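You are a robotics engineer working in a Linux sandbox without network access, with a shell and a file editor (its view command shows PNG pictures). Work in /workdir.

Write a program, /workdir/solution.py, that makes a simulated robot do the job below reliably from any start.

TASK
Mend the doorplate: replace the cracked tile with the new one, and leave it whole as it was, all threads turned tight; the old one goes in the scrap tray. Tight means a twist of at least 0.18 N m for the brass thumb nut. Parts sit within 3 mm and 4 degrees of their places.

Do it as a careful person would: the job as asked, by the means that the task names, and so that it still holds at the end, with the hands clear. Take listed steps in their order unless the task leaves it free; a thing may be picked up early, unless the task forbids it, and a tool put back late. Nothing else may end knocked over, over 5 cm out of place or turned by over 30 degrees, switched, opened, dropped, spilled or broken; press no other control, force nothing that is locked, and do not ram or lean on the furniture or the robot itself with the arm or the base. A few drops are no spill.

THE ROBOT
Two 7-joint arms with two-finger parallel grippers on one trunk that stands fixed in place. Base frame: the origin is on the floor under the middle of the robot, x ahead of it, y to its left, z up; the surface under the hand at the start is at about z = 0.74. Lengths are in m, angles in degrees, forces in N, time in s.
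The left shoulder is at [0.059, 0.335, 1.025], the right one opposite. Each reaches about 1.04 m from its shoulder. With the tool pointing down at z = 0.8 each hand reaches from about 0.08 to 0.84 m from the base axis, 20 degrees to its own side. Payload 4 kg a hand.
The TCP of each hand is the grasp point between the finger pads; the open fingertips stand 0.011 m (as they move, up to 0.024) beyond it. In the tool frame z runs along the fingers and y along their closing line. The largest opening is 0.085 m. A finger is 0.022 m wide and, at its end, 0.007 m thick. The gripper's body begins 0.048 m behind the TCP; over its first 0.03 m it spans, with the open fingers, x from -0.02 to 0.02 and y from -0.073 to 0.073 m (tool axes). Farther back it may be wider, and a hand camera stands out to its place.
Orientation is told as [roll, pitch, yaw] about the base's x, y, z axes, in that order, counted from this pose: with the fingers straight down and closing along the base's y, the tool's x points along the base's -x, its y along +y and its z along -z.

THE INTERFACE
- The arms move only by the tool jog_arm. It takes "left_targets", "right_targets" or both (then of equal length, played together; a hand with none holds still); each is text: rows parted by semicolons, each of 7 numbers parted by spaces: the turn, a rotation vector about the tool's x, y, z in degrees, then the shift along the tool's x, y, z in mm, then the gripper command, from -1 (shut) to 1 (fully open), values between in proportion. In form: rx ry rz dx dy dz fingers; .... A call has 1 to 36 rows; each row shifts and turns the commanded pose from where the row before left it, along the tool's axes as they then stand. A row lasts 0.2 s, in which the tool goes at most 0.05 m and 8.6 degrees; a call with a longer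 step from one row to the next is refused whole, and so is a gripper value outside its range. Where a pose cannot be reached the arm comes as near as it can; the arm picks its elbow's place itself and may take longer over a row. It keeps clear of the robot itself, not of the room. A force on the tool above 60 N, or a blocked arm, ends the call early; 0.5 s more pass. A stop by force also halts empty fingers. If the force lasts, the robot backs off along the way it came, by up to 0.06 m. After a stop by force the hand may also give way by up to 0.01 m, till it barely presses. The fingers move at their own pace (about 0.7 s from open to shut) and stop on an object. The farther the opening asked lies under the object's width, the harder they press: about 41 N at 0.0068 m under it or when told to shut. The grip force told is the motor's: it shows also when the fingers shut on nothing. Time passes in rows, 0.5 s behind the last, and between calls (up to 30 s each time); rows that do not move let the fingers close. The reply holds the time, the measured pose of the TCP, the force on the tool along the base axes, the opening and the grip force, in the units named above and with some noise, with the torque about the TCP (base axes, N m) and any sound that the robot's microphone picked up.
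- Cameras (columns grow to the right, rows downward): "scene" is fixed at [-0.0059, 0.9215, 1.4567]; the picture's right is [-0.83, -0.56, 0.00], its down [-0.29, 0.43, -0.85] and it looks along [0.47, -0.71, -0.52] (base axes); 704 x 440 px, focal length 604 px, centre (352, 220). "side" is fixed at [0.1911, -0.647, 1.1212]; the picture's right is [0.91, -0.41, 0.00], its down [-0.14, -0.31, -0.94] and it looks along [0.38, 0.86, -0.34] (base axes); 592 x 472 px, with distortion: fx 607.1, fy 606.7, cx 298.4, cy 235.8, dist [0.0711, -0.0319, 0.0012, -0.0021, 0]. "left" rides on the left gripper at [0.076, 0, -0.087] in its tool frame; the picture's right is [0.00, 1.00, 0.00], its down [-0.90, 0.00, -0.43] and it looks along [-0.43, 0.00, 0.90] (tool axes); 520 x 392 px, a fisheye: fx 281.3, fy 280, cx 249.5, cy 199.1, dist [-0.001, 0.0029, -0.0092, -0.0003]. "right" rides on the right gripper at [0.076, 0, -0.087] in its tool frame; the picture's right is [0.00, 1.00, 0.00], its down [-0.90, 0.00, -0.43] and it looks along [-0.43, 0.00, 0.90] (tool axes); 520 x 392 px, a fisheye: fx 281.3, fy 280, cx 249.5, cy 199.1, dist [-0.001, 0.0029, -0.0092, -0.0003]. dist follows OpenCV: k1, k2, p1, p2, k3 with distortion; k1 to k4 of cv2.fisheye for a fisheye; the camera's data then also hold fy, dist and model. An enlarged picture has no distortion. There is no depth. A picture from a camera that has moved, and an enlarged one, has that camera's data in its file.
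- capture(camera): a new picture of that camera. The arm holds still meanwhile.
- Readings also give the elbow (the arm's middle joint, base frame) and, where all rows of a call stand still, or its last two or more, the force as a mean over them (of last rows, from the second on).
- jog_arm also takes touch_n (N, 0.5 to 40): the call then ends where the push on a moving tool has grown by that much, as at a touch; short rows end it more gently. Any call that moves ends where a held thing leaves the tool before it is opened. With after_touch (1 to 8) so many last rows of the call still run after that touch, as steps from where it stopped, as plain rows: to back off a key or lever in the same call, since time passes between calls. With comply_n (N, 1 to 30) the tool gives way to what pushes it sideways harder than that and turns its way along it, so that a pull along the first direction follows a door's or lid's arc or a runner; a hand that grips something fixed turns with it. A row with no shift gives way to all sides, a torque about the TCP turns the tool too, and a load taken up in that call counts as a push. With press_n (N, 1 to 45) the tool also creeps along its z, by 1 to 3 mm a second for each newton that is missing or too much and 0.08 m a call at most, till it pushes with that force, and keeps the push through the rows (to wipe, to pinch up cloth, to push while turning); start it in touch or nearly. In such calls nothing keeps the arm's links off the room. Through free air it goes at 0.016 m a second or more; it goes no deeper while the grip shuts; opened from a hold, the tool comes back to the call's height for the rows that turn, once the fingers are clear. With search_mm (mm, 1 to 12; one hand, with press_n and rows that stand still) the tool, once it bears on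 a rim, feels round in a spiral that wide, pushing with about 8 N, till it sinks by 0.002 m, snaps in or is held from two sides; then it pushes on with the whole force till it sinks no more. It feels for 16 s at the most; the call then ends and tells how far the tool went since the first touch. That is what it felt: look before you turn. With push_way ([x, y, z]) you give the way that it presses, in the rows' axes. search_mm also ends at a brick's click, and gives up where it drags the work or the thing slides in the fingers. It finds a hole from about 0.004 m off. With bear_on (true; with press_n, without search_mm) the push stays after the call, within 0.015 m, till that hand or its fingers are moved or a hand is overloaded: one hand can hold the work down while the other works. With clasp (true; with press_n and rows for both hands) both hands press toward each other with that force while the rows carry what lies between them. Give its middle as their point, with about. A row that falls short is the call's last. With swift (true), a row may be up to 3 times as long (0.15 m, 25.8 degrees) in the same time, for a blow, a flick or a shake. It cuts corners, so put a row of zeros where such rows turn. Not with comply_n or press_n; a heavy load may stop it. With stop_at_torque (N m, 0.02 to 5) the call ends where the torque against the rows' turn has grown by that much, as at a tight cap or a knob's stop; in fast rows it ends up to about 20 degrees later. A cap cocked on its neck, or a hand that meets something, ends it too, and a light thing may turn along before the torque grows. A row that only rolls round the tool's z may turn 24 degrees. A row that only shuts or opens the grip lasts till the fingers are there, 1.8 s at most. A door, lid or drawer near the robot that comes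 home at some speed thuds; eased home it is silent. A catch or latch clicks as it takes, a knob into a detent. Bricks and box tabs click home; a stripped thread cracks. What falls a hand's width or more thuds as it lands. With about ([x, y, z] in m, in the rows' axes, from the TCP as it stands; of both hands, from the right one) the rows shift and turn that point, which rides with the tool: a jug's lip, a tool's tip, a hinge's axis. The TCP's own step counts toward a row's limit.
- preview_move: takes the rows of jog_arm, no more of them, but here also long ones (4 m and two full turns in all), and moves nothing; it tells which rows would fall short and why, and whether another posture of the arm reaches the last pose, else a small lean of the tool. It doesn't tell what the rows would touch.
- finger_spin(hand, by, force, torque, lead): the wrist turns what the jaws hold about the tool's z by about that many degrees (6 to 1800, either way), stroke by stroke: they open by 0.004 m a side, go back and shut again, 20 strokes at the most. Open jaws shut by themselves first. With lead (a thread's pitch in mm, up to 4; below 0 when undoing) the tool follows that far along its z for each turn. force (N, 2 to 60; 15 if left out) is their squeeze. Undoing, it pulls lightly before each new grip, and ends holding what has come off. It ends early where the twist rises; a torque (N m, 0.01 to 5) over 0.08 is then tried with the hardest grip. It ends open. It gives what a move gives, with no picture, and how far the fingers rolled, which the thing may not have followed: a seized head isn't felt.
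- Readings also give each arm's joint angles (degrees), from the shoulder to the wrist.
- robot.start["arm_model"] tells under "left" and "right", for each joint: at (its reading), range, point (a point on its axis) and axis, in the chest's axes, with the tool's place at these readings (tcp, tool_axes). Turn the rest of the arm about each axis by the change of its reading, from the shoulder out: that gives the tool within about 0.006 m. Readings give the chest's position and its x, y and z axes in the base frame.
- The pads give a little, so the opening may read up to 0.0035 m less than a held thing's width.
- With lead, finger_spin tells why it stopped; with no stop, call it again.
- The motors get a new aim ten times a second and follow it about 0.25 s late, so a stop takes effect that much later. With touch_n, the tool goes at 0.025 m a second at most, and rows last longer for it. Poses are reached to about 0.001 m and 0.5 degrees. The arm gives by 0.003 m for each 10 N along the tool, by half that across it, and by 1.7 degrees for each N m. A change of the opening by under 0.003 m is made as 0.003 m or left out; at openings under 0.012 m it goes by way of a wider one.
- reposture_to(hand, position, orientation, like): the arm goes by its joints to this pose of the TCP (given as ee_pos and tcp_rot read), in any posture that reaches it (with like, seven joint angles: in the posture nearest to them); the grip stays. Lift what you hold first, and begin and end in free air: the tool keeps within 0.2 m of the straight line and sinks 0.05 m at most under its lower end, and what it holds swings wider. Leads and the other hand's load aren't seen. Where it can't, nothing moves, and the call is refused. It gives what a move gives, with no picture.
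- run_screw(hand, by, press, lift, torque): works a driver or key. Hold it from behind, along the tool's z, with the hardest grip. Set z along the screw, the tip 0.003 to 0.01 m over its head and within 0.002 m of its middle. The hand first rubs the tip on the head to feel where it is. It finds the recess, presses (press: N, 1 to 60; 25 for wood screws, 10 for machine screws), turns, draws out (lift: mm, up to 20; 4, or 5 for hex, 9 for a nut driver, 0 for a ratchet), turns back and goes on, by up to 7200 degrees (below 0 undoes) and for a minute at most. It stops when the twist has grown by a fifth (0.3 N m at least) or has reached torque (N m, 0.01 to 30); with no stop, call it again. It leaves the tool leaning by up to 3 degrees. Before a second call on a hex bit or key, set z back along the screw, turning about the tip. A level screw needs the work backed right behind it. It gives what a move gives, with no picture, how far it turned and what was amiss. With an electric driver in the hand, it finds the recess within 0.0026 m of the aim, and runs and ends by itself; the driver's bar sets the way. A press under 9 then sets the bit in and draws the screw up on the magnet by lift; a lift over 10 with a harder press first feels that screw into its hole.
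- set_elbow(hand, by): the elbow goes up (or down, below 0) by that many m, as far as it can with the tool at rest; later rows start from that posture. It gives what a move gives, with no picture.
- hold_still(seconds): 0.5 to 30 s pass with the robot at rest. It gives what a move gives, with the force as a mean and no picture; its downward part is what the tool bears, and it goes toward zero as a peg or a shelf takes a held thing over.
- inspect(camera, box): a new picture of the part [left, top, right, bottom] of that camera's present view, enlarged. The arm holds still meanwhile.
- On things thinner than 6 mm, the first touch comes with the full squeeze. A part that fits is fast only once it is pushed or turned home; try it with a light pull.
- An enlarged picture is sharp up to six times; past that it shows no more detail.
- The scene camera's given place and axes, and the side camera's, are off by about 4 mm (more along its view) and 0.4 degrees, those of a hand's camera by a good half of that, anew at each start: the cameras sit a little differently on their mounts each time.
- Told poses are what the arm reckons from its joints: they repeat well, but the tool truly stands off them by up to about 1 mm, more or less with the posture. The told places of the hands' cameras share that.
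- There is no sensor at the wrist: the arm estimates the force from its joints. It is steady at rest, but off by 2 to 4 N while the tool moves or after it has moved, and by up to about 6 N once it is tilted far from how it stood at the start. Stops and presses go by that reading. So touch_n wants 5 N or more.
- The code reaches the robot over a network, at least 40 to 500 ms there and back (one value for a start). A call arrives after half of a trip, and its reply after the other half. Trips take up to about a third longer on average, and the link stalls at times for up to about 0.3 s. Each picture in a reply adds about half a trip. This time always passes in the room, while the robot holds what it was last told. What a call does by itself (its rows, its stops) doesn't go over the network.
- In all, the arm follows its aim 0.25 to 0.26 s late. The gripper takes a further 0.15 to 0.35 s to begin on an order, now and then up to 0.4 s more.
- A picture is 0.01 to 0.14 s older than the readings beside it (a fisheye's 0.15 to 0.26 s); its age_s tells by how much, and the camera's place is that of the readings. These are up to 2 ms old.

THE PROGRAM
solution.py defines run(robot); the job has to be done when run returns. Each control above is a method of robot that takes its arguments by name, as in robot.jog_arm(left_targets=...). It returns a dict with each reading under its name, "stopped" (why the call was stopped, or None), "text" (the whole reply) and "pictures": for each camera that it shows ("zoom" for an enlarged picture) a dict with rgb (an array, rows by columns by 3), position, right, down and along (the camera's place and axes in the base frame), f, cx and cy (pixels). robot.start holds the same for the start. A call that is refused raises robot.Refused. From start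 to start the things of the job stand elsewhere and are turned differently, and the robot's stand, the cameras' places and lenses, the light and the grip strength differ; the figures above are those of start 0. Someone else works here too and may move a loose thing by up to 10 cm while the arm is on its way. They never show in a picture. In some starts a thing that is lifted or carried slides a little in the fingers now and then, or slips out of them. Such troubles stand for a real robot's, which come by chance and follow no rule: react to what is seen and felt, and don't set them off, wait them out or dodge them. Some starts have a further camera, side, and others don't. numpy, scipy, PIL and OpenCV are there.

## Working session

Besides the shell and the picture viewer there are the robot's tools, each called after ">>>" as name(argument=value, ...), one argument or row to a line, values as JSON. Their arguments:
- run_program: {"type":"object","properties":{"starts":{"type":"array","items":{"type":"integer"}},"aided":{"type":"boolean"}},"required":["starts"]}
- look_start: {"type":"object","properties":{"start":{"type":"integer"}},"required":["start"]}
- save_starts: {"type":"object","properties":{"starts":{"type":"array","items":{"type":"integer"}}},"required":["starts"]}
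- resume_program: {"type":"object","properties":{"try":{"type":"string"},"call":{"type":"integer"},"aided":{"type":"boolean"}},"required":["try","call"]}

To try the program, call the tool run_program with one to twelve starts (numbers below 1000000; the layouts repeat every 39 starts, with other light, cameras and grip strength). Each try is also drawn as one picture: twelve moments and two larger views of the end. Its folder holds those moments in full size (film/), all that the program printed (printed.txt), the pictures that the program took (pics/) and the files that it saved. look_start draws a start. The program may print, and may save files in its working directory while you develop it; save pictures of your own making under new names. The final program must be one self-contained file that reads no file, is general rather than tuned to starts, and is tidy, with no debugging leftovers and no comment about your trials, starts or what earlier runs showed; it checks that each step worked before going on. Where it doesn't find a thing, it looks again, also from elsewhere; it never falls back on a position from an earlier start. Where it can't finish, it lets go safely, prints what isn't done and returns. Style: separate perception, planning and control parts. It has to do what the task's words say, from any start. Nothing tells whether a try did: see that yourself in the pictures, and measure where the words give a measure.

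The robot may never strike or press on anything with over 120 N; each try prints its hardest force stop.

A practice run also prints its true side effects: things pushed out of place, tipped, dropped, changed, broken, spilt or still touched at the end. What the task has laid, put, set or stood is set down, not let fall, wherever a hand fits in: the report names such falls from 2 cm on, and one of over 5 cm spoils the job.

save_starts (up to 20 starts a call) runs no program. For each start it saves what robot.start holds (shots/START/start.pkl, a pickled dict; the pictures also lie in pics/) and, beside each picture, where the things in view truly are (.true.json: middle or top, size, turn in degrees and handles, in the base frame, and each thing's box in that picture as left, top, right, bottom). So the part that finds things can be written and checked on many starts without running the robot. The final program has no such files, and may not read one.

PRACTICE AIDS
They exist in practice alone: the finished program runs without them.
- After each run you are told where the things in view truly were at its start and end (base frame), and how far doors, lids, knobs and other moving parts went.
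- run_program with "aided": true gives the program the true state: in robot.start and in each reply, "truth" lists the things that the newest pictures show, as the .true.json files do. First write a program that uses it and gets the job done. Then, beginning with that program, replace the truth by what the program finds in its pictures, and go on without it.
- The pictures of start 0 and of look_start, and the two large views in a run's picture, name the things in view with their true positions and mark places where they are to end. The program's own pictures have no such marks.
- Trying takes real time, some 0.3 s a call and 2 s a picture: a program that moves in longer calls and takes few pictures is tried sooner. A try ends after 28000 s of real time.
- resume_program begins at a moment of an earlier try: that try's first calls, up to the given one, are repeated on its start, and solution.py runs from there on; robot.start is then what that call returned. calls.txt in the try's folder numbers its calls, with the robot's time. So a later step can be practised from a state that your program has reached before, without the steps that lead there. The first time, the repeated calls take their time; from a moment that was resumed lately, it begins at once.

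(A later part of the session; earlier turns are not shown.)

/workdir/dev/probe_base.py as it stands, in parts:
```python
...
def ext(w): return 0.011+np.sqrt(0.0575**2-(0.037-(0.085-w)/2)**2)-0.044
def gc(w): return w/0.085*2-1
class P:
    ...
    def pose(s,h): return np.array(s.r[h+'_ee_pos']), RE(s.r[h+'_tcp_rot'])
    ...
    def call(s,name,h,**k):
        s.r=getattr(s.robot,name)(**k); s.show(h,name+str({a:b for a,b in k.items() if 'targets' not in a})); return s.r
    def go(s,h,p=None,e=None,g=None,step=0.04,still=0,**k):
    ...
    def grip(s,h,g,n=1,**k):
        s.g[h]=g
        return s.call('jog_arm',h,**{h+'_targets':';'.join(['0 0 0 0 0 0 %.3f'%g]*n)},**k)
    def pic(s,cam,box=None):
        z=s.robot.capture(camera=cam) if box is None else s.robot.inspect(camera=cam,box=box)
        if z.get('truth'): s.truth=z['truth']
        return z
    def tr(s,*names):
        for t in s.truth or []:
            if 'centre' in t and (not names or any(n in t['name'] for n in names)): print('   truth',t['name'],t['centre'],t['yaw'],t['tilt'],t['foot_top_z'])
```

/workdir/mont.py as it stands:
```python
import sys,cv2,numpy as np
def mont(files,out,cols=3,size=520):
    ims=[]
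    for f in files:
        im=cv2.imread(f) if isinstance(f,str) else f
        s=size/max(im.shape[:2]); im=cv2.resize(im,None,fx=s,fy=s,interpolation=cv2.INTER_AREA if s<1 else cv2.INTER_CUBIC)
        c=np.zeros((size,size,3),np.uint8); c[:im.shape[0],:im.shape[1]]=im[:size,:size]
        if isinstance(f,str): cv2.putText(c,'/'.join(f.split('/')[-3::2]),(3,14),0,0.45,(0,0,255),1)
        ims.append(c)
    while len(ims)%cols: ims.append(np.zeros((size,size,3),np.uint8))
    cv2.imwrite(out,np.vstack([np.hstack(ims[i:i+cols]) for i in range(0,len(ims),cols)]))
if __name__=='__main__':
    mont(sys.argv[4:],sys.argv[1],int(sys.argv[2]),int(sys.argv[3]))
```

```bash
cd /workdir; grep -A3 -E "touch|search" runs/009*/printed.txt | cut -c1-330;  python3 mont.py pics/m.png 3 450 $(ls runs/009*/pics/*zoom.png | tail -6)
```

```text
jog_arm{'touch_n': 5} t 352.9 [0.5329, 0.0122, 0.7812] [0.0, 0.0, -90.2] F [1.1, -1.6, 2.8] T [0.2, 0.1, -0.11] w 0.0501 35.8 ["stopped in row 6 (right hand): the force on the tool changed by as much as was asked; the commanded pose now lies on the row's line, as far along as t"]
   truth doorplate back [0.531, 0.01, 0.762] -90.0 0 [0.74, 0.784]
   truth cracked tile [0.55, 0.009, 0.841] 0.0 0 [0.834, 0.847]
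jog_arm{'press_n': 8, 'search_mm': 4} t 370.3 [0.5265, 0.0167, 0.7769] [0.1, -0.2, -90.0] F [-2.2, -1.9, 8.5] T [0.34, -0.1, -0.09] w 0.0501 35.6 ['the right tool went since the first touch: [-0.0067, 0.0045, -0.0041]']
   truth doorplate back [0.526, 0.016, 0.762] -89.0 0 [0.74, 0.784]
   truth cracked tile [0.527, 0.016, 0.758] -90.0 0 [0.752, 0.765]
jog_arm{} t 372.7 [0.5265, 0.0167, 0.7768] [0.0, -0.2, -90.0] F [0.1, -2.0, 2.0] T [0.2, -0.11, -0.15] w 0.066 0.0 []
--
jog_arm{'touch_n': 5} t 384.7 [0.5336, 0.0112, 0.8048] [0.1, -0.2, -90.1] F [1.6, -1.4, 3.5] T [0.05, 0.15, 0.03] w 0.058 39.3 ["stopped in row 6 (right hand): the force on the tool changed by as much as was asked; the commanded pose now lies on the row's line, as far along as t"]
   truth doorplate back [0.526, 0.016, 0.762] -89.0 0 [0.74, 0.784]
   truth tile frame [0.534, 0.011, 0.788] -90.0 0 [0.784, 0.792]
jog_arm{'press_n': 8, 'search_mm': 4} t 402.6 [0.5339, 0.0124, 0.8041] [0.4, 0.1, -90.3] F [-0.6, -0.2, 8.7] T [-0.03, 0.13, -0.39] w 0.058 40.1 ['the right tool went since the first touch: [0.0002, 0.0012, -0.0007]']
   truth doorplate back [0.526, 0.016, 0.762] -89.0 0 [0.74, 0.784]
   truth tile frame [0.534, 0.013, 0.788] -90.0 0 [0.784, 0.792]
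jog_arm{'touch_n': 6} t 404.5 [0.5341, 0.012, 0.8041] [0.3, 0.2, -89.9] F [1.0, -1.1, 1.8] T [0.02, 0.13, -0.16] w 0.058 39.6 ["stopped in row 4 (right hand): the force on the tool changed by as much as was asked; the commanded pose now lies on the row's line, as far along as t"]
jog_arm{} t 405.9 [0.5335, 0.0116, 0.8042] [-0.1, -0.1, -90.0] F [1.6, -1.0, 1.6] T [0.09, 0.2, -0.18] w 0.076 0.0 []
jog_arm{} t 407.5 [0.5314, 0.01, 0.8297] [-0.1, -0.1, -89.9] F [1.8, -0.6, 0.7] T [0.0, 0.2, -0.26] w 0.0449 0.0 []
   truth doorplate back [0.526, 0.016, 0.762] -89.0 0 [0.74, 0.784]
--
jog_arm{'touch_n': 5} t 422.1 [0.533, -0.0799, 0.8113] [-0.2, 0.1, 20.2] F [-0.2, -1.5, 3.3] T [0.18, -0.07, -0.07] w 0.0241 23.9 ["stopped in row 6 (right hand): the force on the tool changed by as much as was asked; the commanded pose now lies on the row's line, as far along as t"]
   truth doorplate back [0.526, 0.016, 0.762] -89.0 0 [0.74, 0.784]
   truth brass thumb nut [0.42, -0.18, 0.747] -112.0 0 [0.74, 0.755]
   truth brass thumb nut [0.533, -0.08, 0.791] -138.0 1 [0.784, 0.799]
jog_arm{'press_n': 6, 'search_mm': 4} t 435.3 [0.5356, -0.0895, 0.8019] [1.2, 0.2, 20.0] F [0.9, -1.6, 3.8] T [0.03, -0.01, -0.09] w 0.0241 23.5 ['the right tool went since the first touch: [0.0023, -0.0099, -0.0095]', 'stopped in row 5 (right hand): it sank and bears again, or is held from two sides; the commanded pose is now t
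   truth doorplate back [0.526, 0.022, 0.762] -89.0 0 [0.74, 0.784]
   truth brass thumb nut [0.42, -0.18, 0.747] -112.0 0 [0.74, 0.755]
   truth brass thumb nut [0.536, -0.089, 0.782] -138.0 2 [0.774, 0.79]
```

```bash
cd /workdir; cat dev/probe_base.py > solution.py; cat >> solution.py <<'E'
def run(robot):
    s=P(robot); h='right'; s.g[h]=gc(0.043)
    def raw(rows,**k): return s.call('jog_arm',h,**{h+'_targets':';'.join(' '.join('%.3f'%v for v in r) for r in rows)},**k)
    def still(n=5,**k): return raw([[0]*6+[s.g[h]]]*n,**k)
    def peck(xy,z0,z1,zok,offs,e):
        for o in offs:
            s.go(h,[xy[0]+o[0]/1e3,xy[1]+o[1]/1e3,z0],e)
            r=s.go(h,[xy[0]+o[0]/1e3,xy[1]+o[1]/1e3,z1],e,touch_n=5,step=0.002)
            print('PECK',o,r[h+'_ee_pos'],r[h+'_ee_pos'][2]<zok)
    s.go(h,[0.531,0.010,0.80],[0,0,-90])
    peck([0.531,0.010],0.786,0.774,0.779,[(1.5,0),(0,1.5),(0,-1.5),(-1.5,0),(0,0)],[0,0,-90])
    s.pic('side',[280,260,400,350]);s.tr('cracked','back')
    s.grip(h,gc(0.066))
    s.go(h,[0.531,0.01,0.83],g=gc(0.075))
    s.go(h,[0.411,0.03,0.80],[0,0,-90])
    s.go(h,[0.411,0.03,0.7415+ext(0.058)])
    s.grip(h,gc(0.05))
    s.go(h,[0.411,0.03,0.82])
    s.go(h,[0.531,0.010,0.82],[0,0,-90])
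    peck([0.531,0.010],0.81,0.797,0.80,[(1.5,0),(0,1.5),(0,-1.5),(-1.5,0),(0,0)],[0,0,-90])
    p,_=s.pose(h)
    if p[2]>0.80: return
    s.go(h,[p[0],p[1],0.780],touch_n=6,step=0.002)
    s.grip(h,gc(0.075))
    s.go(h,[0.531,0.01,0.83],g=gc(0.045))
    s.pic('side',[260,250,420,370]);s.tr('frame','back','cracked')
    s.go(h,[0.421,-0.119,0.81],[0,0,0])
    s.go(h,[0.421,-0.119,0.768],[0,0,0])
    s.grip(h,gc(0.019))
    s.go(h,[0.421,-0.119,0.83])
    s.go(h,[0.5315,-0.081,0.83],[0,0,20])
    peck([0.5315,-0.081],0.817,0.80,0.809,[(1.5,0),(0,1.5),(0,-1.5),(-1.5,0),(0,0)],[0,0,20])
    s.pic('side',[300,280,420,370]);s.tr('nut','back')
E
```

```text
(no output)
```

>>> resume_program(
  try="008_start0",
  call=139,
  aided=true,
)

```text
start 0: the program ran to its end; ended at 424 s after 49 calls; force stops 0; side effects: tiled nut is still touched; picture: runs/010_start0/film.png
truly, at the start (base frame, m): doorplate back middle [0.53, 0.012, 0.762], turned -91.0 degrees; new tile middle [0.483, -0.213, 0.752], turned -20.0 degrees; number five tile middle [0.53, 0.061, 0.758], turned -91.0 degrees; number three tile middle [0.529, -0.037, 0.758], turned -91.0 degrees; tile frame middle [0.53, 0.012, 0.769], turned -91.0 degrees; brass thumb nut middle [0.531, 0.103, 0.78], turned -91.0 degrees; brass thumb nut middle [0.528, -0.079, 0.78], turned -91.0 degrees; cracked tile middle [0.53, 0.012, 0.758], turned -91.0 degrees; scrap tray top [0.561, 0.283, 0.744], turned -79.0 degrees; scrap tray middle [0.561, 0.283, 0.752], turned -79.0 degrees; tile board middle [0.584, -0.306, 0.748], turned -93.0 degrees; doorplate leaflet middle [0.794, 0.101, 0.873], turned -86.0 degrees
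truly, at the end (base frame, m): doorplate back middle [0.53, 0.009, 0.762], turned -90.0 degrees; new tile middle [0.483, -0.213, 0.752], turned -20.0 degrees; number five tile middle [0.531, 0.058, 0.758], turned -90.0 degrees; number three tile middle [0.531, -0.04, 0.758], turned -90.0 degrees; tile frame middle [0.531, 0.01, 0.769], turned -90.0 degrees; brass thumb nut middle [0.42, -0.18, 0.747], turned -112.0 degrees; brass thumb nut middle [0.532, -0.081, 0.792], turned -138.0 degrees; cracked tile middle [0.531, 0.01, 0.758], turned -90.0 degrees; scrap tray top [0.561, 0.283, 0.744], turned -79.0 degrees; tile board middle [0.584, -0.306, 0.748], turned -93.0 degrees; scrap tray middle [0.561, 0.283, 0.752], turned -79.0 degrees; doorplate leaflet middle [0.794, 0.101, 0.873], turned -86.0 degrees
 [0.11, 0.01, -0.19] w 0.0241 24.0 []
jog_arm{} t 408.9 [0.5332, -0.0797, 0.8167] [-0.3, 0.0, 20.0] F [1.2, -3.0, 1.3] T [0.39, 0.1, -0.11] w 0.0241 23.5 []
jog_arm{'touch_n': 5} t 411.0 [0.5328, -0.0804, 0.8111] [-0.2, -0.1, 20.0] F [0.6, -2.4, 2.4] T [0.27, 0.11, -0.22] w 0.0241 23.5 ["stopped in row 6 (right hand): the force on the tool changed by as much as was asked; the commanded pose now lies on the row's line, as far along as t"]
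PECK (1.5, 0) [0.5328, -0.0804, 0.8111] False
jog_arm{} t 412.0 [0.532, -0.0799, 0.8168] [0.3, 0.1, 20.0] F [0.9, -2.9, 1.2] T [0.27, -0.01, -0.25] w 0.0241 23.8 []
jog_arm{'touch_n': 5} t 414.1 [0.5322, -0.0795, 0.8113] [0.3, 0.1, 20.0] F [0.5, -2.6, 1.5] T [0.32, 0.03, -0.13] w 0.0241 23.9 ["stopped in row 6 (right hand): the force on the tool changed by as much as was asked; the commanded pose now lies on the row's line, as far along as t"]
PECK (0, 1.5) [0.5322, -0.0795, 0.8113] False
jog_arm{} t 415.1 [0.5308, -0.0831, 0.817] [-0.2, -0.1, 20.0] F [0.5, -3.0, -0.4] T [0.31, -0.05, -0.17] w 0.0241 23.8 []
jog_arm{'touch_n': 5} t 417.0 [0.5315, -0.0821, 0.8104] [-0.2, 0.0, 20.0] F [-0.7, -3.0, 1.9] T [0.4, -0.09, -0.08] w 0.0241 23.9 ["stopped in row 5 (right hand): the force on the tool changed by as much as was asked; the commanded pose now lies on the row's line, as far along as t"]
PECK (0, -1.5) [0.5315, -0.0821, 0.8104] False
jog_arm{} t 418.0 [0.529, -0.0811, 0.8174] [-0.2, -0.1, 20.0] F [-0.4, -2.4, 2.1] T [0.29, -0.13, -0.21] w 0.0241 23.6 []
jog_arm{'touch_n': 5} t 420.0 [0.5298, -0.0809, 0.8115] [-0.2, -0.1, 20.0] F [-0.1, -1.4, 0.4] T [0.15, -0.17, -0.29] w 0.0241 23.8 ["stopped in row 6 (right hand): the force on the tool changed by as much as was asked; the commanded pose now lies on the row's line, as far along as t"]
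PECK (-1.5, 0) [0.5298, -0.0809, 0.8115] False
jog_arm{} t 421.0 [0.5315, -0.0819, 0.8168] [0.3, 0.1, 20.0] F [-0.3, -1.2, 0.2] T [0.22, -0.09, -0.35] w 0.0241 24.2 []
jog_arm{'touch_n': 5} t 423.0 [0.5322, -0.0811, 0.811] [0.3, 0.1, 20.0] F [0.2, -2.5, 1.8] T [0.34, 0.01, -0.03] w 0.0241 23.8 ["stopped in row 6 (right hand): the force on the tool changed by as much as was asked; the commanded pose now lies on the row's line, as far along as t"]
PECK (0, 0) [0.5322, -0.0811, 0.811] False
   truth doorplate back [0.53, 0.009, 0.762] -90.0 0 [0.74, 0.784]
   truth brass thumb nut [0.42, -0.18, 0.747] -112.0 0 [0.74, 0.755]
   truth brass thumb nut [0.532, -0.081, 0.792] -138.0 0 [0.784, 0.799]
```

```bash
cd /workdir; grep -E "PECK|truth" runs/010*/printed.txt | cut -c1-330; tail -1 runs/010*/calls.txt
```

```text
PECK (1.5, 0) [0.533, 0.01, 0.7811] False
PECK (0, 1.5) [0.531, 0.0113, 0.7774] True
PECK (0, -1.5) [0.5314, 0.0096, 0.7775] True
PECK (-1.5, 0) [0.5297, 0.0104, 0.7801] False
PECK (0, 0) [0.5311, 0.0103, 0.7772] True
   truth doorplate back [0.531, 0.009, 0.762] -90.0 0 [0.74, 0.784]
   truth cracked tile [0.531, 0.01, 0.759] -90.0 0 [0.752, 0.765]
PECK (1.5, 0) [0.5325, 0.0096, 0.8047] False
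PECK (0, 1.5) [0.5312, 0.0117, 0.8049] False
PECK (0, -1.5) [0.5316, 0.0083, 0.7974] True
PECK (-1.5, 0) [0.5296, 0.0098, 0.7977] True
PECK (0, 0) [0.5313, 0.0103, 0.7967] True
   truth doorplate back [0.531, 0.009, 0.762] -90.0 0 [0.74, 0.784]
   truth tile frame [0.532, 0.01, 0.769] -90.0 0 [0.765, 0.773]
   truth cracked tile [0.531, 0.01, 0.758] -90.0 0 [0.752, 0.765]
PECK (1.5, 0) [0.5328, -0.0804, 0.8111] False
PECK (0, 1.5) [0.5322, -0.0795, 0.8113] False
PECK (0, -1.5) [0.5315, -0.0821, 0.8104] False
PECK (-1.5, 0) [0.5298, -0.0809, 0.8115] False
PECK (0, 0) [0.5322, -0.0811, 0.811] False
   truth doorplate back [0.53, 0.009, 0.762] -90.0 0 [0.74, 0.784]
   truth brass thumb nut [0.42, -0.18, 0.747] -112.0 0 [0.74, 0.755]
   truth brass thumb nut [0.532, -0.081, 0.792] -138.0 0 [0.784, 0.799]
188 423.3 s inspect
```

```bash
cd /workdir; cat dev/probe_base.py > solution.py; cat >> solution.py <<'E'
def run(robot):
    s=P(robot); h='right'; s.g[h]=gc(0.019)
    def raw(rows,**k): return s.call('jog_arm',h,**{h+'_targets':';'.join(' '.join('%.3f'%v for v in r) for r in rows)},**k)
    def still(n=5,**k): return raw([[0]*6+[s.g[h]]]*n,**k)
    xy=np.array([0.5308,-0.0818]); e=[0,0,20]
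    def spiral(R,n=32,over=1.0):
        t=np.sqrt(np.linspace(0,1,n+1)); a=t*2*np.pi*2.5
        pts=np.stack([R*t*np.cos(a),R*t*np.sin(a)],1); pts=np.vstack([pts,pts[-1]/2,[0,0]])
        raw([[0,0,0,0,0,over,s.g[h]]]+[[0,0,0,*d,0,s.g[h]] for d in np.diff(pts,axis=0)])
    for o in [(0,0),(1,0),(0,1),(-1,-1),(0,0)]:
        t=xy+np.array(o)/1e3
        p,_=s.pose(h); s.go(h,[p[0],p[1],0.816],e)
        s.go(h,[*t,0.815],e)
        r=s.go(h,[*t,0.80],e,touch_n=5,step=0.002)
        print('PECK',o,r[h+'_ee_pos'])
        if r[h+'_ee_pos'][2]>0.809:
            spiral(1.6)
            r=raw([[0,0,0,0,0,1.5,s.g[h]]]*7,touch_n=5)
            print('PECK after spiral',r[h+'_ee_pos'])
        s.pic('side',[300,280,420,370]);s.tr('nut','back')
        b=[t for t in s.truth if t['name']=='doorplate back'][0]
E
```

```text
(no output)
```

>>> resume_program(
  try="010_start0",
  call=188,
  aided=true,
)

```text
start 0: the program ran to its end; ended at 493 s after 30 calls; force stops 0; side effects: tiled nut is still touched; picture: runs/011_start0/film.png
truly, at the start (base frame, m): doorplate back middle [0.53, 0.012, 0.762], turned -91.0 degrees; new tile middle [0.483, -0.213, 0.752], turned -20.0 degrees; number five tile middle [0.53, 0.061, 0.758], turned -91.0 degrees; number three tile middle [0.529, -0.037, 0.758], turned -91.0 degrees; tile frame middle [0.53, 0.012, 0.769], turned -91.0 degrees; brass thumb nut middle [0.531, 0.103, 0.78], turned -91.0 degrees; brass thumb nut middle [0.528, -0.079, 0.78], turned -91.0 degrees; cracked tile middle [0.53, 0.012, 0.758], turned -91.0 degrees; scrap tray top [0.561, 0.283, 0.744], turned -79.0 degrees; scrap tray middle [0.561, 0.283, 0.752], turned -79.0 degrees; tile board middle [0.584, -0.306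, 0.748], turned -93.0 degrees; doorplate leaflet middle [0.794, 0.101, 0.873], turned -86.0 degrees
truly, at the end (base frame, m): doorplate back middle [0.529, 0.006, 0.762], turned -90.0 degrees; new tile middle [0.483, -0.213, 0.752], turned -20.0 degrees; number five tile middle [0.529, 0.055, 0.758], turned -90.0 degrees; number three tile middle [0.529, -0.042, 0.758], turned -89.0 degrees; tile frame middle [0.529, 0.007, 0.769], turned -90.0 degrees; brass thumb nut middle [0.42, -0.18, 0.747], turned -112.0 degrees; brass thumb nut middle [0.531, -0.081, 0.791], turned -138.0 degrees; cracked tile middle [0.529, 0.007, 0.758], turned -90.0 degrees; scrap tray top [0.561, 0.283, 0.744], turned -79.0 degrees; tile board middle [0.584, -0.306, 0.748], turned -93.0 degrees; scrap tray middle [0.561, 0.283, 0.752], turned -79.0 degrees; doorplate leaflet middle [0.794, 0.101, 0.873], turned -86.0 degrees
h brass thumb nut [0.531, -0.08, 0.791] -137.0 1 [0.784, 0.799]
jog_arm{} t 466.4 [0.5308, -0.0803, 0.8156] [0.2, -0.2, 19.8] F [1.3, -2.0, 0.9] T [0.29, 0.08, -0.22] w 0.0241 23.3 []
jog_arm{} t 467.5 [0.5304, -0.0833, 0.8151] [-0.4, 0.2, 19.8] F [1.4, -2.1, 1.8] T [0.22, 0.19, -0.16] w 0.0241 23.9 []
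jog_arm{'touch_n': 5} t 469.4 [0.5299, -0.083, 0.8111] [-0.4, 0.2, 19.9] F [1.8, -1.5, 1.9] T [0.23, 0.2, -0.17] w 0.0241 24.3 ["stopped in row 5 (right hand): the force on the tool changed by as much as was asked; the commanded pose now lies on the row's line, as far along as t"]
PECK (-1, -1) [0.5299, -0.083, 0.8111]
jog_arm{} t 477.1 [0.5301, -0.0822, 0.8107] [-0.3, -0.3, 19.9] F [0.7, -0.8, 2.7] T [0.04, 0.02, -0.13] w 0.0241 24.2 []
jog_arm{'touch_n': 5} t 479.0 [0.5296, -0.0822, 0.8064] [-0.1, -0.3, 19.9] F [0.4, -1.3, 4.2] T [0.26, 0.08, -0.07] w 0.0241 24.5 ["stopped in row 5 (right hand): the force on the tool changed by as much as was asked; the commanded pose now lies on the row's line, as far along as t"]
PECK after spiral [0.5296, -0.0822, 0.8064]
   truth doorplate back [0.53, 0.009, 0.762] -90.0 0 [0.74, 0.784]
   truth brass thumb nut [0.42, -0.18, 0.747] -112.0 0 [0.74, 0.755]
   truth brass thumb nut [0.53, -0.082, 0.786] -138.0 0 [0.779, 0.794]
jog_arm{} t 480.6 [0.5296, -0.0824, 0.8168] [-0.2, 0.2, 19.9] F [1.1, -1.5, 1.0] T [0.15, 0.17, -0.22] w 0.0241 23.7 []
jog_arm{} t 481.7 [0.5315, -0.0822, 0.8142] [0.3, 0.3, 20.4] F [1.2, -2.0, 2.5] T [0.28, 0.15, -0.16] w 0.0241 23.3 []
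jog_arm{'touch_n': 5} t 483.4 [0.5313, -0.082, 0.8117] [-0.1, -0.4, 20.0] F [1.3, -2.2, 3.4] T [0.22, 0.21, -0.13] w 0.0241 24.2 ["stopped in row 5 (right hand): the force on the tool changed by as much as was asked; the commanded pose now lies on the row's line, as far along as t"]
PECK (0, 0) [0.5313, -0.082, 0.8117]
jog_arm{} t 491.2 [0.5312, -0.081, 0.8117] [-0.1, -0.3, 20.0] F [1.3, -1.6, 5.0] T [0.35, 0.03, -0.18] w 0.0241 24.0 []
jog_arm{'touch_n': 5} t 492.6 [0.5307, -0.0814, 0.8117] [-0.1, -0.1, 20.0] F [0.5, -3.1, 3.1] T [0.37, 0.14, -0.15] w 0.0241 23.7 ["stopped in row 3 (right hand): the force on the tool changed by as much as was asked; the commanded pose now lies on the row's line, as far along as t"]
PECK after spiral [0.5307, -0.0814, 0.8117]
   truth doorplate back [0.529, 0.006, 0.762] -90.0 0 [0.74, 0.784]
   truth brass thumb nut [0.42, -0.18, 0.747] -112.0 0 [0.74, 0.755]
   truth brass thumb nut [0.531, -0.082, 0.791] -138.0 1 [0.784, 0.799]
```

```bash
cd /workdir; cat runs/011*/printed.txt | cut -c1-140; tail -1 runs/011*/calls.txt
```

```text
jog_arm{} t 424.5 [0.5317, -0.0811, 0.8163] [-0.1, -0.5, 20.1] F [1.4, -2.2, 0.8] T [0.28, 0.14, -0.24] w 0.0241 23.9 []
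jog_arm{} t 425.5 [0.5308, -0.0814, 0.8147] [-0.2, 0.0, 20.0] F [1.6, -2.9, 2.3] T [0.33, 0.24, -0.19] w 0.0241 24.0 []
jog_arm{'touch_n': 5} t 427.4 [0.5311, -0.0817, 0.8102] [0.3, 0.1, 19.5] F [0.7, -3.1, 1.4] T [0.32, 0.09, -0.24] w 0.0241 23.8 ["stopped in
PECK (0, 0) [0.5311, -0.0817, 0.8102]
jog_arm{} t 435.2 [0.5314, -0.0813, 0.8095] [0.3, 0.0, 19.6] F [0.5, -2.1, 2.3] T [0.34, -0.06, -0.21] w 0.0241 24.1 []
jog_arm{'touch_n': 5} t 437.0 [0.531, -0.0815, 0.8064] [0.2, 0.2, 19.5] F [0.4, -2.5, 2.8] T [0.35, -0.1, -0.1] w 0.0241 23.3 ["stopped in r
PECK after spiral [0.531, -0.0815, 0.8064]
   truth doorplate back [0.531, 0.009, 0.762] -90.0 0 [0.74, 0.784]
   truth brass thumb nut [0.42, -0.18, 0.747] -112.0 0 [0.74, 0.755]
   truth brass thumb nut [0.531, -0.082, 0.786] -138.0 0 [0.779, 0.794]
jog_arm{} t 438.6 [0.5317, -0.0815, 0.8157] [0.2, -0.2, 20.3] F [0.7, -2.3, 1.6] T [0.25, 0.03, -0.22] w 0.0241 24.0 []
jog_arm{} t 439.6 [0.5315, -0.0811, 0.8153] [-0.5, 0.3, 19.9] F [1.0, -2.3, 1.5] T [0.18, 0.03, -0.22] w 0.0241 23.5 []
jog_arm{'touch_n': 5} t 441.3 [0.5315, -0.0821, 0.811] [-0.5, 0.2, 19.9] F [0.5, -2.8, 3.1] T [0.17, 0.05, -0.09] w 0.0241 24.5 ["stopped in
PECK (1, 0) [0.5315, -0.0821, 0.811]
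jog_arm{} t 449.2 [0.5318, -0.0818, 0.81] [0.0, 0.3, 19.8] F [0.8, -0.9, 1.8] T [0.07, 0.1, -0.22] w 0.0241 24.1 []
jog_arm{'touch_n': 5} t 451.0 [0.532, -0.082, 0.8065] [0.1, 0.3, 19.9] F [1.9, -2.0, 3.7] T [0.25, 0.27, -0.07] w 0.0241 23.9 ["stopped in r
PECK after spiral [0.532, -0.082, 0.8065]
   truth doorplate back [0.531, 0.009, 0.762] -89.0 0 [0.74, 0.784]
   truth brass thumb nut [0.42, -0.18, 0.747] -112.0 0 [0.74, 0.755]
   truth brass thumb nut [0.532, -0.082, 0.786] -138.0 0 [0.779, 0.794]
jog_arm{} t 452.7 [0.5317, -0.0819, 0.816] [-0.3, -0.3, 19.8] F [0.8, -1.6, 2.3] T [0.1, 0.0, -0.21] w 0.0241 24.0 []
jog_arm{} t 453.6 [0.5307, -0.0806, 0.8153] [0.2, -0.2, 20.3] F [0.9, -1.0, 2.8] T [0.0, 0.08, -0.11] w 0.0241 23.9 []
jog_arm{'touch_n': 5} t 455.5 [0.5305, -0.0804, 0.8115] [0.1, 0.3, 20.4] F [0.7, -1.0, 2.9] T [0.0, 0.26, -0.06] w 0.0241 23.6 ["stopped in 
PECK (0, 1) [0.5305, -0.0804, 0.8115]
jog_arm{} t 463.3 [0.5308, -0.0801, 0.8115] [0.0, 0.3, 20.3] F [1.3, -1.1, 4.6] T [0.17, 0.08, -0.12] w 0.0241 24.4 []
jog_arm{'touch_n': 5} t 464.9 [0.5303, -0.0802, 0.8115] [0.1, 0.4, 20.4] F [0.5, -1.7, 2.4] T [0.18, 0.09, -0.09] w 0.0241 24.4 ["stopped in
PECK after spiral [0.5303, -0.0802, 0.8115]
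   truth doorplate back [0.53, 0.008, 0.762] -89.0 0 [0.74, 0.784]
   truth brass thumb nut [0.42, -0.18, 0.747] -112.0 0 [0.74, 0.755]
   truth brass thumb nut [0.531, -0.08, 0.791] -137.0 1 [0.784, 0.799]
jog_arm{} t 466.4 [0.5308, -0.0803, 0.8156] [0.2, -0.2, 19.8] F [1.3, -2.0, 0.9] T [0.29, 0.08, -0.22] w 0.0241 23.3 []
jog_arm{} t 467.5 [0.5304, -0.0833, 0.8151] [-0.4, 0.2, 19.8] F [1.4, -2.1, 1.8] T [0.22, 0.19, -0.16] w 0.0241 23.9 []
jog_arm{'touch_n': 5} t 469.4 [0.5299, -0.083, 0.8111] [-0.4, 0.2, 19.9] F [1.8, -1.5, 1.9] T [0.23, 0.2, -0.17] w 0.0241 24.3 ["stopped in 
PECK (-1, -1) [0.5299, -0.083, 0.8111]
jog_arm{} t 477.1 [0.5301, -0.0822, 0.8107] [-0.3, -0.3, 19.9] F [0.7, -0.8, 2.7] T [0.04, 0.02, -0.13] w 0.0241 24.2 []
jog_arm{'touch_n': 5} t 479.0 [0.5296, -0.0822, 0.8064] [-0.1, -0.3, 19.9] F [0.4, -1.3, 4.2] T [0.26, 0.08, -0.07] w 0.0241 24.5 ["stopped 
PECK after spiral [0.5296, -0.0822, 0.8064]
   truth doorplate back [0.53, 0.009, 0.762] -90.0 0 [0.74, 0.784]
   truth brass thumb nut [0.42, -0.18, 0.747] -112.0 0 [0.74, 0.755]
   truth brass thumb nut [0.53, -0.082, 0.786] -138.0 0 [0.779, 0.794]
jog_arm{} t 480.6 [0.5296, -0.0824, 0.8168] [-0.2, 0.2, 19.9] F [1.1, -1.5, 1.0] T [0.15, 0.17, -0.22] w 0.0241 23.7 []
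jog_arm{} t 481.7 [0.5315, -0.0822, 0.8142] [0.3, 0.3, 20.4] F [1.2, -2.0, 2.5] T [0.28, 0.15, -0.16] w 0.0241 23.3 []
jog_arm{'touch_n': 5} t 483.4 [0.5313, -0.082, 0.8117] [-0.1, -0.4, 20.0] F [1.3, -2.2, 3.4] T [0.22, 0.21, -0.13] w 0.0241 24.2 ["stopped i
PECK (0, 0) [0.5313, -0.082, 0.8117]
jog_arm{} t 491.2 [0.5312, -0.081, 0.8117] [-0.1, -0.3, 20.0] F [1.3, -1.6, 5.0] T [0.35, 0.03, -0.18] w 0.0241 24.0 []
jog_arm{'touch_n': 5} t 492.6 [0.5307, -0.0814, 0.8117] [-0.1, -0.1, 20.0] F [0.5, -3.1, 3.1] T [0.37, 0.14, -0.15] w 0.0241 23.7 ["stopped 
PECK after spiral [0.5307, -0.0814, 0.8117]
   truth doorplate back [0.529, 0.006, 0.762] -90.0 0 [0.74, 0.784]
   truth brass thumb nut [0.42, -0.18, 0.747] -112.0 0 [0.74, 0.755]
   truth brass thumb nut [0.531, -0.082, 0.791] -138.0 1 [0.784, 0.799]
218 492.9 s inspect
```

```bash
cd /workdir; grep -n " 437\.\| 438\." runs/011*/calls.txt; cat dev/probe_base.py > solution.py; cat >> solution.py <<'E'
def run(robot):
    s=P(robot); h='right'; s.g[h]=gc(0.019)
    def raw(rows,**k): return s.call('jog_arm',h,**{h+'_targets':';'.join(' '.join('%.3f'%v for v in r) for r in rows)},**k)
    def still(n=5,**k): return raw([[0]*6+[s.g[h]]]*n,**k)
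    def look():
        s.pic('side',[300,280,420,370])
        print('   T',[(t['name'][:5],t['centre'],t['yaw']) for t in s.truth if t['name']=='doorplate back' or ('nut' in t['name'] and t['centre'][2]>0.76)])
    a=300; m=13; c=gc(0.019); o=gc(0.033)
    raw([[0,0,0,0,0,1,c]])
    for i in range(6):
        raw([[0]*6+[c]]+[[0,0,a/m,0,0,a/360/m,c]]*m,stop_at_torque=0.3)
        raw([[0]*6+[o]]+[[0,0,-a/m,0,0,0,o]]*m)
        look()
    raw([[0]*6+[-1]])
    for i in range(12):
        r=raw([[0,0,8,0,0,8/360,-1]]*4,stop_at_torque=0.3)
        print(r['text'].count('sound'))
        if r['stopped']: break
        if i%2: look()
    look()
E
```

```text
193:193 437.0 s jog_arm
194:194 437.3 s inspect
195:195 438.6 s jog_arm
```

>>> resume_program(
  try="011_start0",
  call=194,
  aided=true,
)

```text
start 0: the program ran to its end; ended at 540 s after 39 calls; force stops 0; side effects: tiled nut is still touched; picture: runs/012_start0/film.png
truly, at the start (base frame, m): doorplate back middle [0.53, 0.012, 0.762], turned -91.0 degrees; new tile middle [0.483, -0.213, 0.752], turned -20.0 degrees; number five tile middle [0.53, 0.061, 0.758], turned -91.0 degrees; number three tile middle [0.529, -0.037, 0.758], turned -91.0 degrees; tile frame middle [0.53, 0.012, 0.769], turned -91.0 degrees; brass thumb nut middle [0.531, 0.103, 0.78], turned -91.0 degrees; brass thumb nut middle [0.528, -0.079, 0.78], turned -91.0 degrees; cracked tile middle [0.53, 0.012, 0.758], turned -91.0 degrees; scrap tray top [0.561, 0.283, 0.744], turned -79.0 degrees; scrap tray middle [0.561, 0.283, 0.752], turned -79.0 degrees; tile board middle [0.584, -0.306, 0.748], turned -93.0 degrees; doorplate leaflet middle [0.794, 0.101, 0.873], turned -86.0 degrees
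truly, at the end (base frame, m): doorplate back middle [0.543, 0.008, 0.762], turned -98.0 degrees; new tile middle [0.483, -0.213, 0.752], turned -20.0 degrees; number five tile middle [0.55, 0.057, 0.758], turned -98.0 degrees; number three tile middle [0.537, -0.04, 0.758], turned -98.0 degrees; tile frame middle [0.543, 0.008, 0.769], turned -99.0 degrees; brass thumb nut middle [0.42, -0.18, 0.747], turned -112.0 degrees; brass thumb nut middle [0.53, -0.082, 0.78], turned -161.0 degrees; cracked tile middle [0.544, 0.009, 0.758], turned -98.0 degrees; scrap tray top [0.561, 0.283, 0.744], turned -79.0 degrees; tile board middle [0.584, -0.306, 0.748], turned -93.0 degrees; scrap tray middle [0.561, 0.283, 0.752], turned -79.0 degrees; doorplate leaflet middle [0.794, 0.101, 0.873], turned -86.0 degrees
ss', [0.531, -0.081, 0.781], -137.0)]
jog_arm{} t 515.2 [0.5308, -0.0814, 0.7974] [0.2, 0.1, 19.9] F [1.6, -1.8, 2.4] T [0.25, 0.25, -0.02] w 0.0241 40.6 []
jog_arm{'stop_at_torque': 0.3} t 516.9 [0.5309, -0.0814, 0.7973] [0.1, 0.3, -12.3] F [-0.5, -0.7, 2.1] T [-0.01, -0.18, -0.04] w 0.0241 41.6 []
0
jog_arm{'stop_at_torque': 0.3} t 518.5 [0.5309, -0.0813, 0.7971] [0.0, 0.3, -44.5] F [0.7, -1.9, 4.0] T [0.27, 0.0, -0.04] w 0.0241 41.1 []
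0
   T [('doorp', [0.531, 0.01, 0.762], -90.0), ('brass', [0.531, -0.081, 0.781], 158.0)]
jog_arm{'stop_at_torque': 0.3} t 520.7 [0.5309, -0.0813, 0.797] [-0.1, 0.3, -76.1] F [-1.0, -2.0, 2.8] T [0.26, -0.24, -0.09] w 0.0241 40.8 []
0
jog_arm{'stop_at_torque': 0.3} t 522.3 [0.5309, -0.0812, 0.797] [-0.2, 0.1, -108.4] F [0.9, -1.8, 1.5] T [0.11, 0.02, -0.16] w 0.0241 41.2 []
0
   T [('doorp', [0.531, 0.01, 0.762], -90.0), ('brass', [0.531, -0.081, 0.781], 94.0)]
jog_arm{'stop_at_torque': 0.3} t 524.7 [0.5309, -0.0811, 0.7969] [-0.2, -0.1, -140.2] F [2.1, -1.3, 2.6] T [0.23, 0.24, -0.09] w 0.0241 40.6 []
0
jog_arm{'stop_at_torque': 0.3} t 526.4 [0.531, -0.0812, 0.7969] [-0.1, 0.0, -172.2] F [0.4, -1.5, 2.2] T [0.28, -0.05, -0.13] w 0.0241 40.8 []
0
   T [('doorp', [0.532, 0.01, 0.762], -91.0), ('brass', [0.531, -0.081, 0.781], 31.0)]
jog_arm{'stop_at_torque': 0.3} t 528.4 [0.5311, -0.0812, 0.7969] [-0.1, -0.1, 155.7] F [0.5, -0.8, 3.1] T [0.03, -0.04, -0.13] w 0.0241 40.8 []
0
jog_arm{'stop_at_torque': 0.3} t 530.0 [0.5309, -0.0814, 0.7969] [0.0, -0.1, 123.7] F [0.6, -1.3, 1.5] T [0.29, -0.12, -0.2] w 0.0241 41.1 []
0
   T [('doorp', [0.533, 0.01, 0.762], -91.0), ('brass', [0.531, -0.081, 0.781], -34.0)]
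jog_arm{'stop_at_torque': 0.3} t 533.0 [0.5309, -0.0813, 0.7969] [0.0, 0.0, 91.8] F [-1.2, -2.4, 5.9] T [-0.08, -0.06, -0.18] w 0.0241 40.4 []
0
jog_arm{'stop_at_torque': 0.3} t 534.6 [0.5313, -0.0812, 0.7969] [0.0, 0.0, 59.7] F [0.9, -2.0, 3.2] T [0.08, 0.01, -0.18] w 0.0241 41.0 []
0
   T [('doorp', [0.534, 0.01, 0.762], -92.0), ('brass', [0.531, -0.081, 0.781], -98.0)]
jog_arm{'stop_at_torque': 0.3} t 536.7 [0.5312, -0.0812, 0.7969] [0.0, 0.0, 27.7] F [0.3, -1.5, 3.6] T [0.17, -0.01, -0.24] w 0.0241 41.1 []
0
jog_arm{'stop_at_torque': 0.3} t 539.1 [0.5305, -0.0814, 0.797] [0.2, 0.3, -4.1] F [-0.7, -2.3, 2.6] T [0.19, 0.08, 0.03] w 0.0241 40.6 []
0
   T [('doorp', [0.543, 0.008, 0.762], -98.0), ('brass', [0.53, -0.082, 0.78], -161.0)]
   T [('doorp', [0.543, 0.008, 0.762], -98.0), ('brass', [0.53, -0.082, 0.78], -161.0)]
```

```bash
cd /workdir; cat runs/012*/printed.txt | cut -c1-220; tail -1 runs/012*/calls.txt
```

```text
jog_arm{} t 438.4 [0.5308, -0.0814, 0.8063] [0.2, 0.2, 19.5] F [-0.1, -2.9, 4.9] T [0.35, -0.1, -0.1] w 0.0241 23.7 []
jog_arm{'stop_at_torque': 0.3} t 444.0 [0.5309, -0.0816, 0.8054] [0.3, -0.3, 79.5] F [-1.1, -3.0, 4.0] T [0.28, -0.16, -0.18] w 0.0241 23.6 []
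jog_arm{} t 450.1 [0.5303, -0.0807, 0.8037] [0.1, 0.4, 19.7] F [0.6, -2.6, 1.9] T [0.27, 0.06, -0.1] w 0.0331 0.0 []
   T [('doorp', [0.531, 0.01, 0.762], -90.0), ('brass', [0.531, -0.081, 0.786], -78.0)]
jog_arm{'stop_at_torque': 0.3} t 456.1 [0.5298, -0.0813, 0.8025] [0.4, -0.2, 79.4] F [-1.3, -3.7, 5.0] T [0.18, 0.0, -0.16] w 0.0256 29.9 []
jog_arm{} t 462.1 [0.5305, -0.0811, 0.8033] [0.2, 0.2, 20.2] F [1.0, -1.7, 2.8] T [0.29, 0.04, -0.24] w 0.0331 0.1 []
   T [('doorp', [0.531, 0.01, 0.762], -90.0), ('brass', [0.53, -0.081, 0.785], -21.0)]
jog_arm{'stop_at_torque': 0.3} t 472.2 [0.5302, -0.0809, 0.8009] [0.2, -0.3, 79.7] F [0.6, -0.2, 2.3] T [0.07, 0.16, -0.19] w 0.0256 30.5 []
jog_arm{} t 477.6 [0.5313, -0.0812, 0.8016] [0.3, 0.1, 19.8] F [-0.2, -1.5, 2.7] T [0.22, -0.06, -0.17] w 0.0335 0.0 []
   T [('doorp', [0.531, 0.009, 0.762], -90.0), ('brass', [0.531, -0.082, 0.784], 41.0)]
jog_arm{'stop_at_torque': 0.3} t 483.6 [0.5306, -0.0809, 0.8003] [0.2, -0.2, 79.5] F [-0.4, -0.8, 1.9] T [-0.03, -0.11, -0.17] w 0.0241 23.9 []
jog_arm{} t 489.4 [0.5314, -0.0815, 0.8] [0.3, 0.0, 19.7] F [1.5, -1.4, 2.8] T [0.15, 0.1, -0.14] w 0.0331 0.1 []
   T [('doorp', [0.531, 0.01, 0.762], -90.0), ('brass', [0.531, -0.081, 0.783], 102.0)]
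jog_arm{'stop_at_torque': 0.3} t 495.5 [0.5312, -0.0811, 0.7991] [0.2, -0.1, 79.5] F [1.3, -2.8, 1.8] T [0.25, 0.01, -0.12] w 0.0252 30.8 []
jog_arm{} t 501.1 [0.5312, -0.0816, 0.7993] [0.2, 0.3, 19.7] F [0.9, -2.0, 3.5] T [0.24, 0.11, -0.13] w 0.0331 0.1 []
   T [('doorp', [0.532, 0.009, 0.762], -90.0), ('brass', [0.531, -0.082, 0.782], 159.0)]
jog_arm{'stop_at_torque': 0.3} t 507.6 [0.5309, -0.0813, 0.7978] [0.3, -0.3, 79.7] F [0.4, -2.9, 2.1] T [0.32, 0.02, -0.13] w 0.0256 31.2 []
jog_arm{} t 513.2 [0.5313, -0.0813, 0.7977] [0.3, 0.0, 20.2] F [2.0, -1.3, 2.3] T [0.1, 0.25, -0.11] w 0.0331 0.0 []
   T [('doorp', [0.531, 0.01, 0.762], -90.0), ('brass', [0.531, -0.081, 0.781], -137.0)]
jog_arm{} t 515.2 [0.5308, -0.0814, 0.7974] [0.2, 0.1, 19.9] F [1.6, -1.8, 2.4] T [0.25, 0.25, -0.02] w 0.0241 40.6 []
jog_arm{'stop_at_torque': 0.3} t 516.9 [0.5309, -0.0814, 0.7973] [0.1, 0.3, -12.3] F [-0.5, -0.7, 2.1] T [-0.01, -0.18, -0.04] w 0.0241 41.6 []
0
jog_arm{'stop_at_torque': 0.3} t 518.5 [0.5309, -0.0813, 0.7971] [0.0, 0.3, -44.5] F [0.7, -1.9, 4.0] T [0.27, 0.0, -0.04] w 0.0241 41.1 []
0
   T [('doorp', [0.531, 0.01, 0.762], -90.0), ('brass', [0.531, -0.081, 0.781], 158.0)]
jog_arm{'stop_at_torque': 0.3} t 520.7 [0.5309, -0.0813, 0.797] [-0.1, 0.3, -76.1] F [-1.0, -2.0, 2.8] T [0.26, -0.24, -0.09] w 0.0241 40.8 []
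0
jog_arm{'stop_at_torque': 0.3} t 522.3 [0.5309, -0.0812, 0.797] [-0.2, 0.1, -108.4] F [0.9, -1.8, 1.5] T [0.11, 0.02, -0.16] w 0.0241 41.2 []
0
   T [('doorp', [0.531, 0.01, 0.762], -90.0), ('brass', [0.531, -0.081, 0.781], 94.0)]
jog_arm{'stop_at_torque': 0.3} t 524.7 [0.5309, -0.0811, 0.7969] [-0.2, -0.1, -140.2] F [2.1, -1.3, 2.6] T [0.23, 0.24, -0.09] w 0.0241 40.6 []
0
jog_arm{'stop_at_torque': 0.3} t 526.4 [0.531, -0.0812, 0.7969] [-0.1, 0.0, -172.2] F [0.4, -1.5, 2.2] T [0.28, -0.05, -0.13] w 0.0241 40.8 []
0
   T [('doorp', [0.532, 0.01, 0.762], -91.0), ('brass', [0.531, -0.081, 0.781], 31.0)]
jog_arm{'stop_at_torque': 0.3} t 528.4 [0.5311, -0.0812, 0.7969] [-0.1, -0.1, 155.7] F [0.5, -0.8, 3.1] T [0.03, -0.04, -0.13] w 0.0241 40.8 []
0
jog_arm{'stop_at_torque': 0.3} t 530.0 [0.5309, -0.0814, 0.7969] [0.0, -0.1, 123.7] F [0.6, -1.3, 1.5] T [0.29, -0.12, -0.2] w 0.0241 41.1 []
0
   T [('doorp', [0.533, 0.01, 0.762], -91.0), ('brass', [0.531, -0.081, 0.781], -34.0)]
jog_arm{'stop_at_torque': 0.3} t 533.0 [0.5309, -0.0813, 0.7969] [0.0, 0.0, 91.8] F [-1.2, -2.4, 5.9] T [-0.08, -0.06, -0.18] w 0.0241 40.4 []
0
jog_arm{'stop_at_torque': 0.3} t 534.6 [0.5313, -0.0812, 0.7969] [0.0, 0.0, 59.7] F [0.9, -2.0, 3.2] T [0.08, 0.01, -0.18] w 0.0241 41.0 []
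0
   T [('doorp', [0.534, 0.01, 0.762], -92.0), ('brass', [0.531, -0.081, 0.781], -98.0)]
jog_arm{'stop_at_torque': 0.3} t 536.7 [0.5312, -0.0812, 0.7969] [0.0, 0.0, 27.7] F [0.3, -1.5, 3.6] T [0.17, -0.01, -0.24] w 0.0241 41.1 []
0
jog_arm{'stop_at_torque': 0.3} t 539.1 [0.5305, -0.0814, 0.797] [0.2, 0.3, -4.1] F [-0.7, -2.3, 2.6] T [0.19, 0.08, 0.03] w 0.0241 40.6 []
0
   T [('doorp', [0.543, 0.008, 0.762], -98.0), ('brass', [0.53, -0.082, 0.78], -161.0)]
   T [('doorp', [0.543, 0.008, 0.762], -98.0), ('brass', [0.53, -0.082, 0.78], -161.0)]
233 539.9 s inspect
```

```bash
cd /workdir; grep -n " 534\." runs/012*/calls.txt; cat dev/probe_base.py > solution.py; cat >> solution.py <<'E'
def run(robot):
    s=P(robot); h='right'; s.g[h]=gc(0.019)
    def raw(rows,**k): return s.call('jog_arm',h,**{h+'_targets':';'.join(' '.join('%.3f'%v for v in r) for r in rows)},**k)
    def look():
        s.pic('side',[300,280,420,370])
        print('   T',[(t['name'][:5],t['centre'],t['yaw']) for t in s.truth if t['name']=='doorplate back' or ('nut' in t['name'] and t['centre'][2]>0.76)])
    a=200; m=13; o=gc(0.033)
    raw([[0]*6+[o]]+[[0,0,-a/m,0,0,-1.5/m,o]]*m)
    raw([[0,0,2,0,0,0,o]]*3)
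    raw([[0]*6+[-1]])
    raw([[0,0,0,0,0,1.5,-1]]*3)
    look()
    t0=s.r[h+'_ft_torque'][2]
    for i in range(24):
        r=raw([[0,0,3,0,0,0,-1]]*2)
        if r[h+'_ft_torque'][2]-t0>0.5: break
    look()
    raw([[0,0,0,0,0,-1.5,-1]]*3)
    raw([[0]*6+[o]])
    look()
    print('UNDO')
    raw([[0,0,-2,0,0,0,o]]*3)
    raw([[0]*6+[-1]])
    raw([[0,0,0,0,0,1.5,-1]]*3)
    for i in range(6):
        r=raw([[0,0,-2,0,0,0,-1]])
    look()
    print('HARD')
    for i in range(14):
        r=raw([[0,0,4,0,0,0,-1]]*2)
    look()
E
```

```text
228:228 534.6 s jog_arm
```

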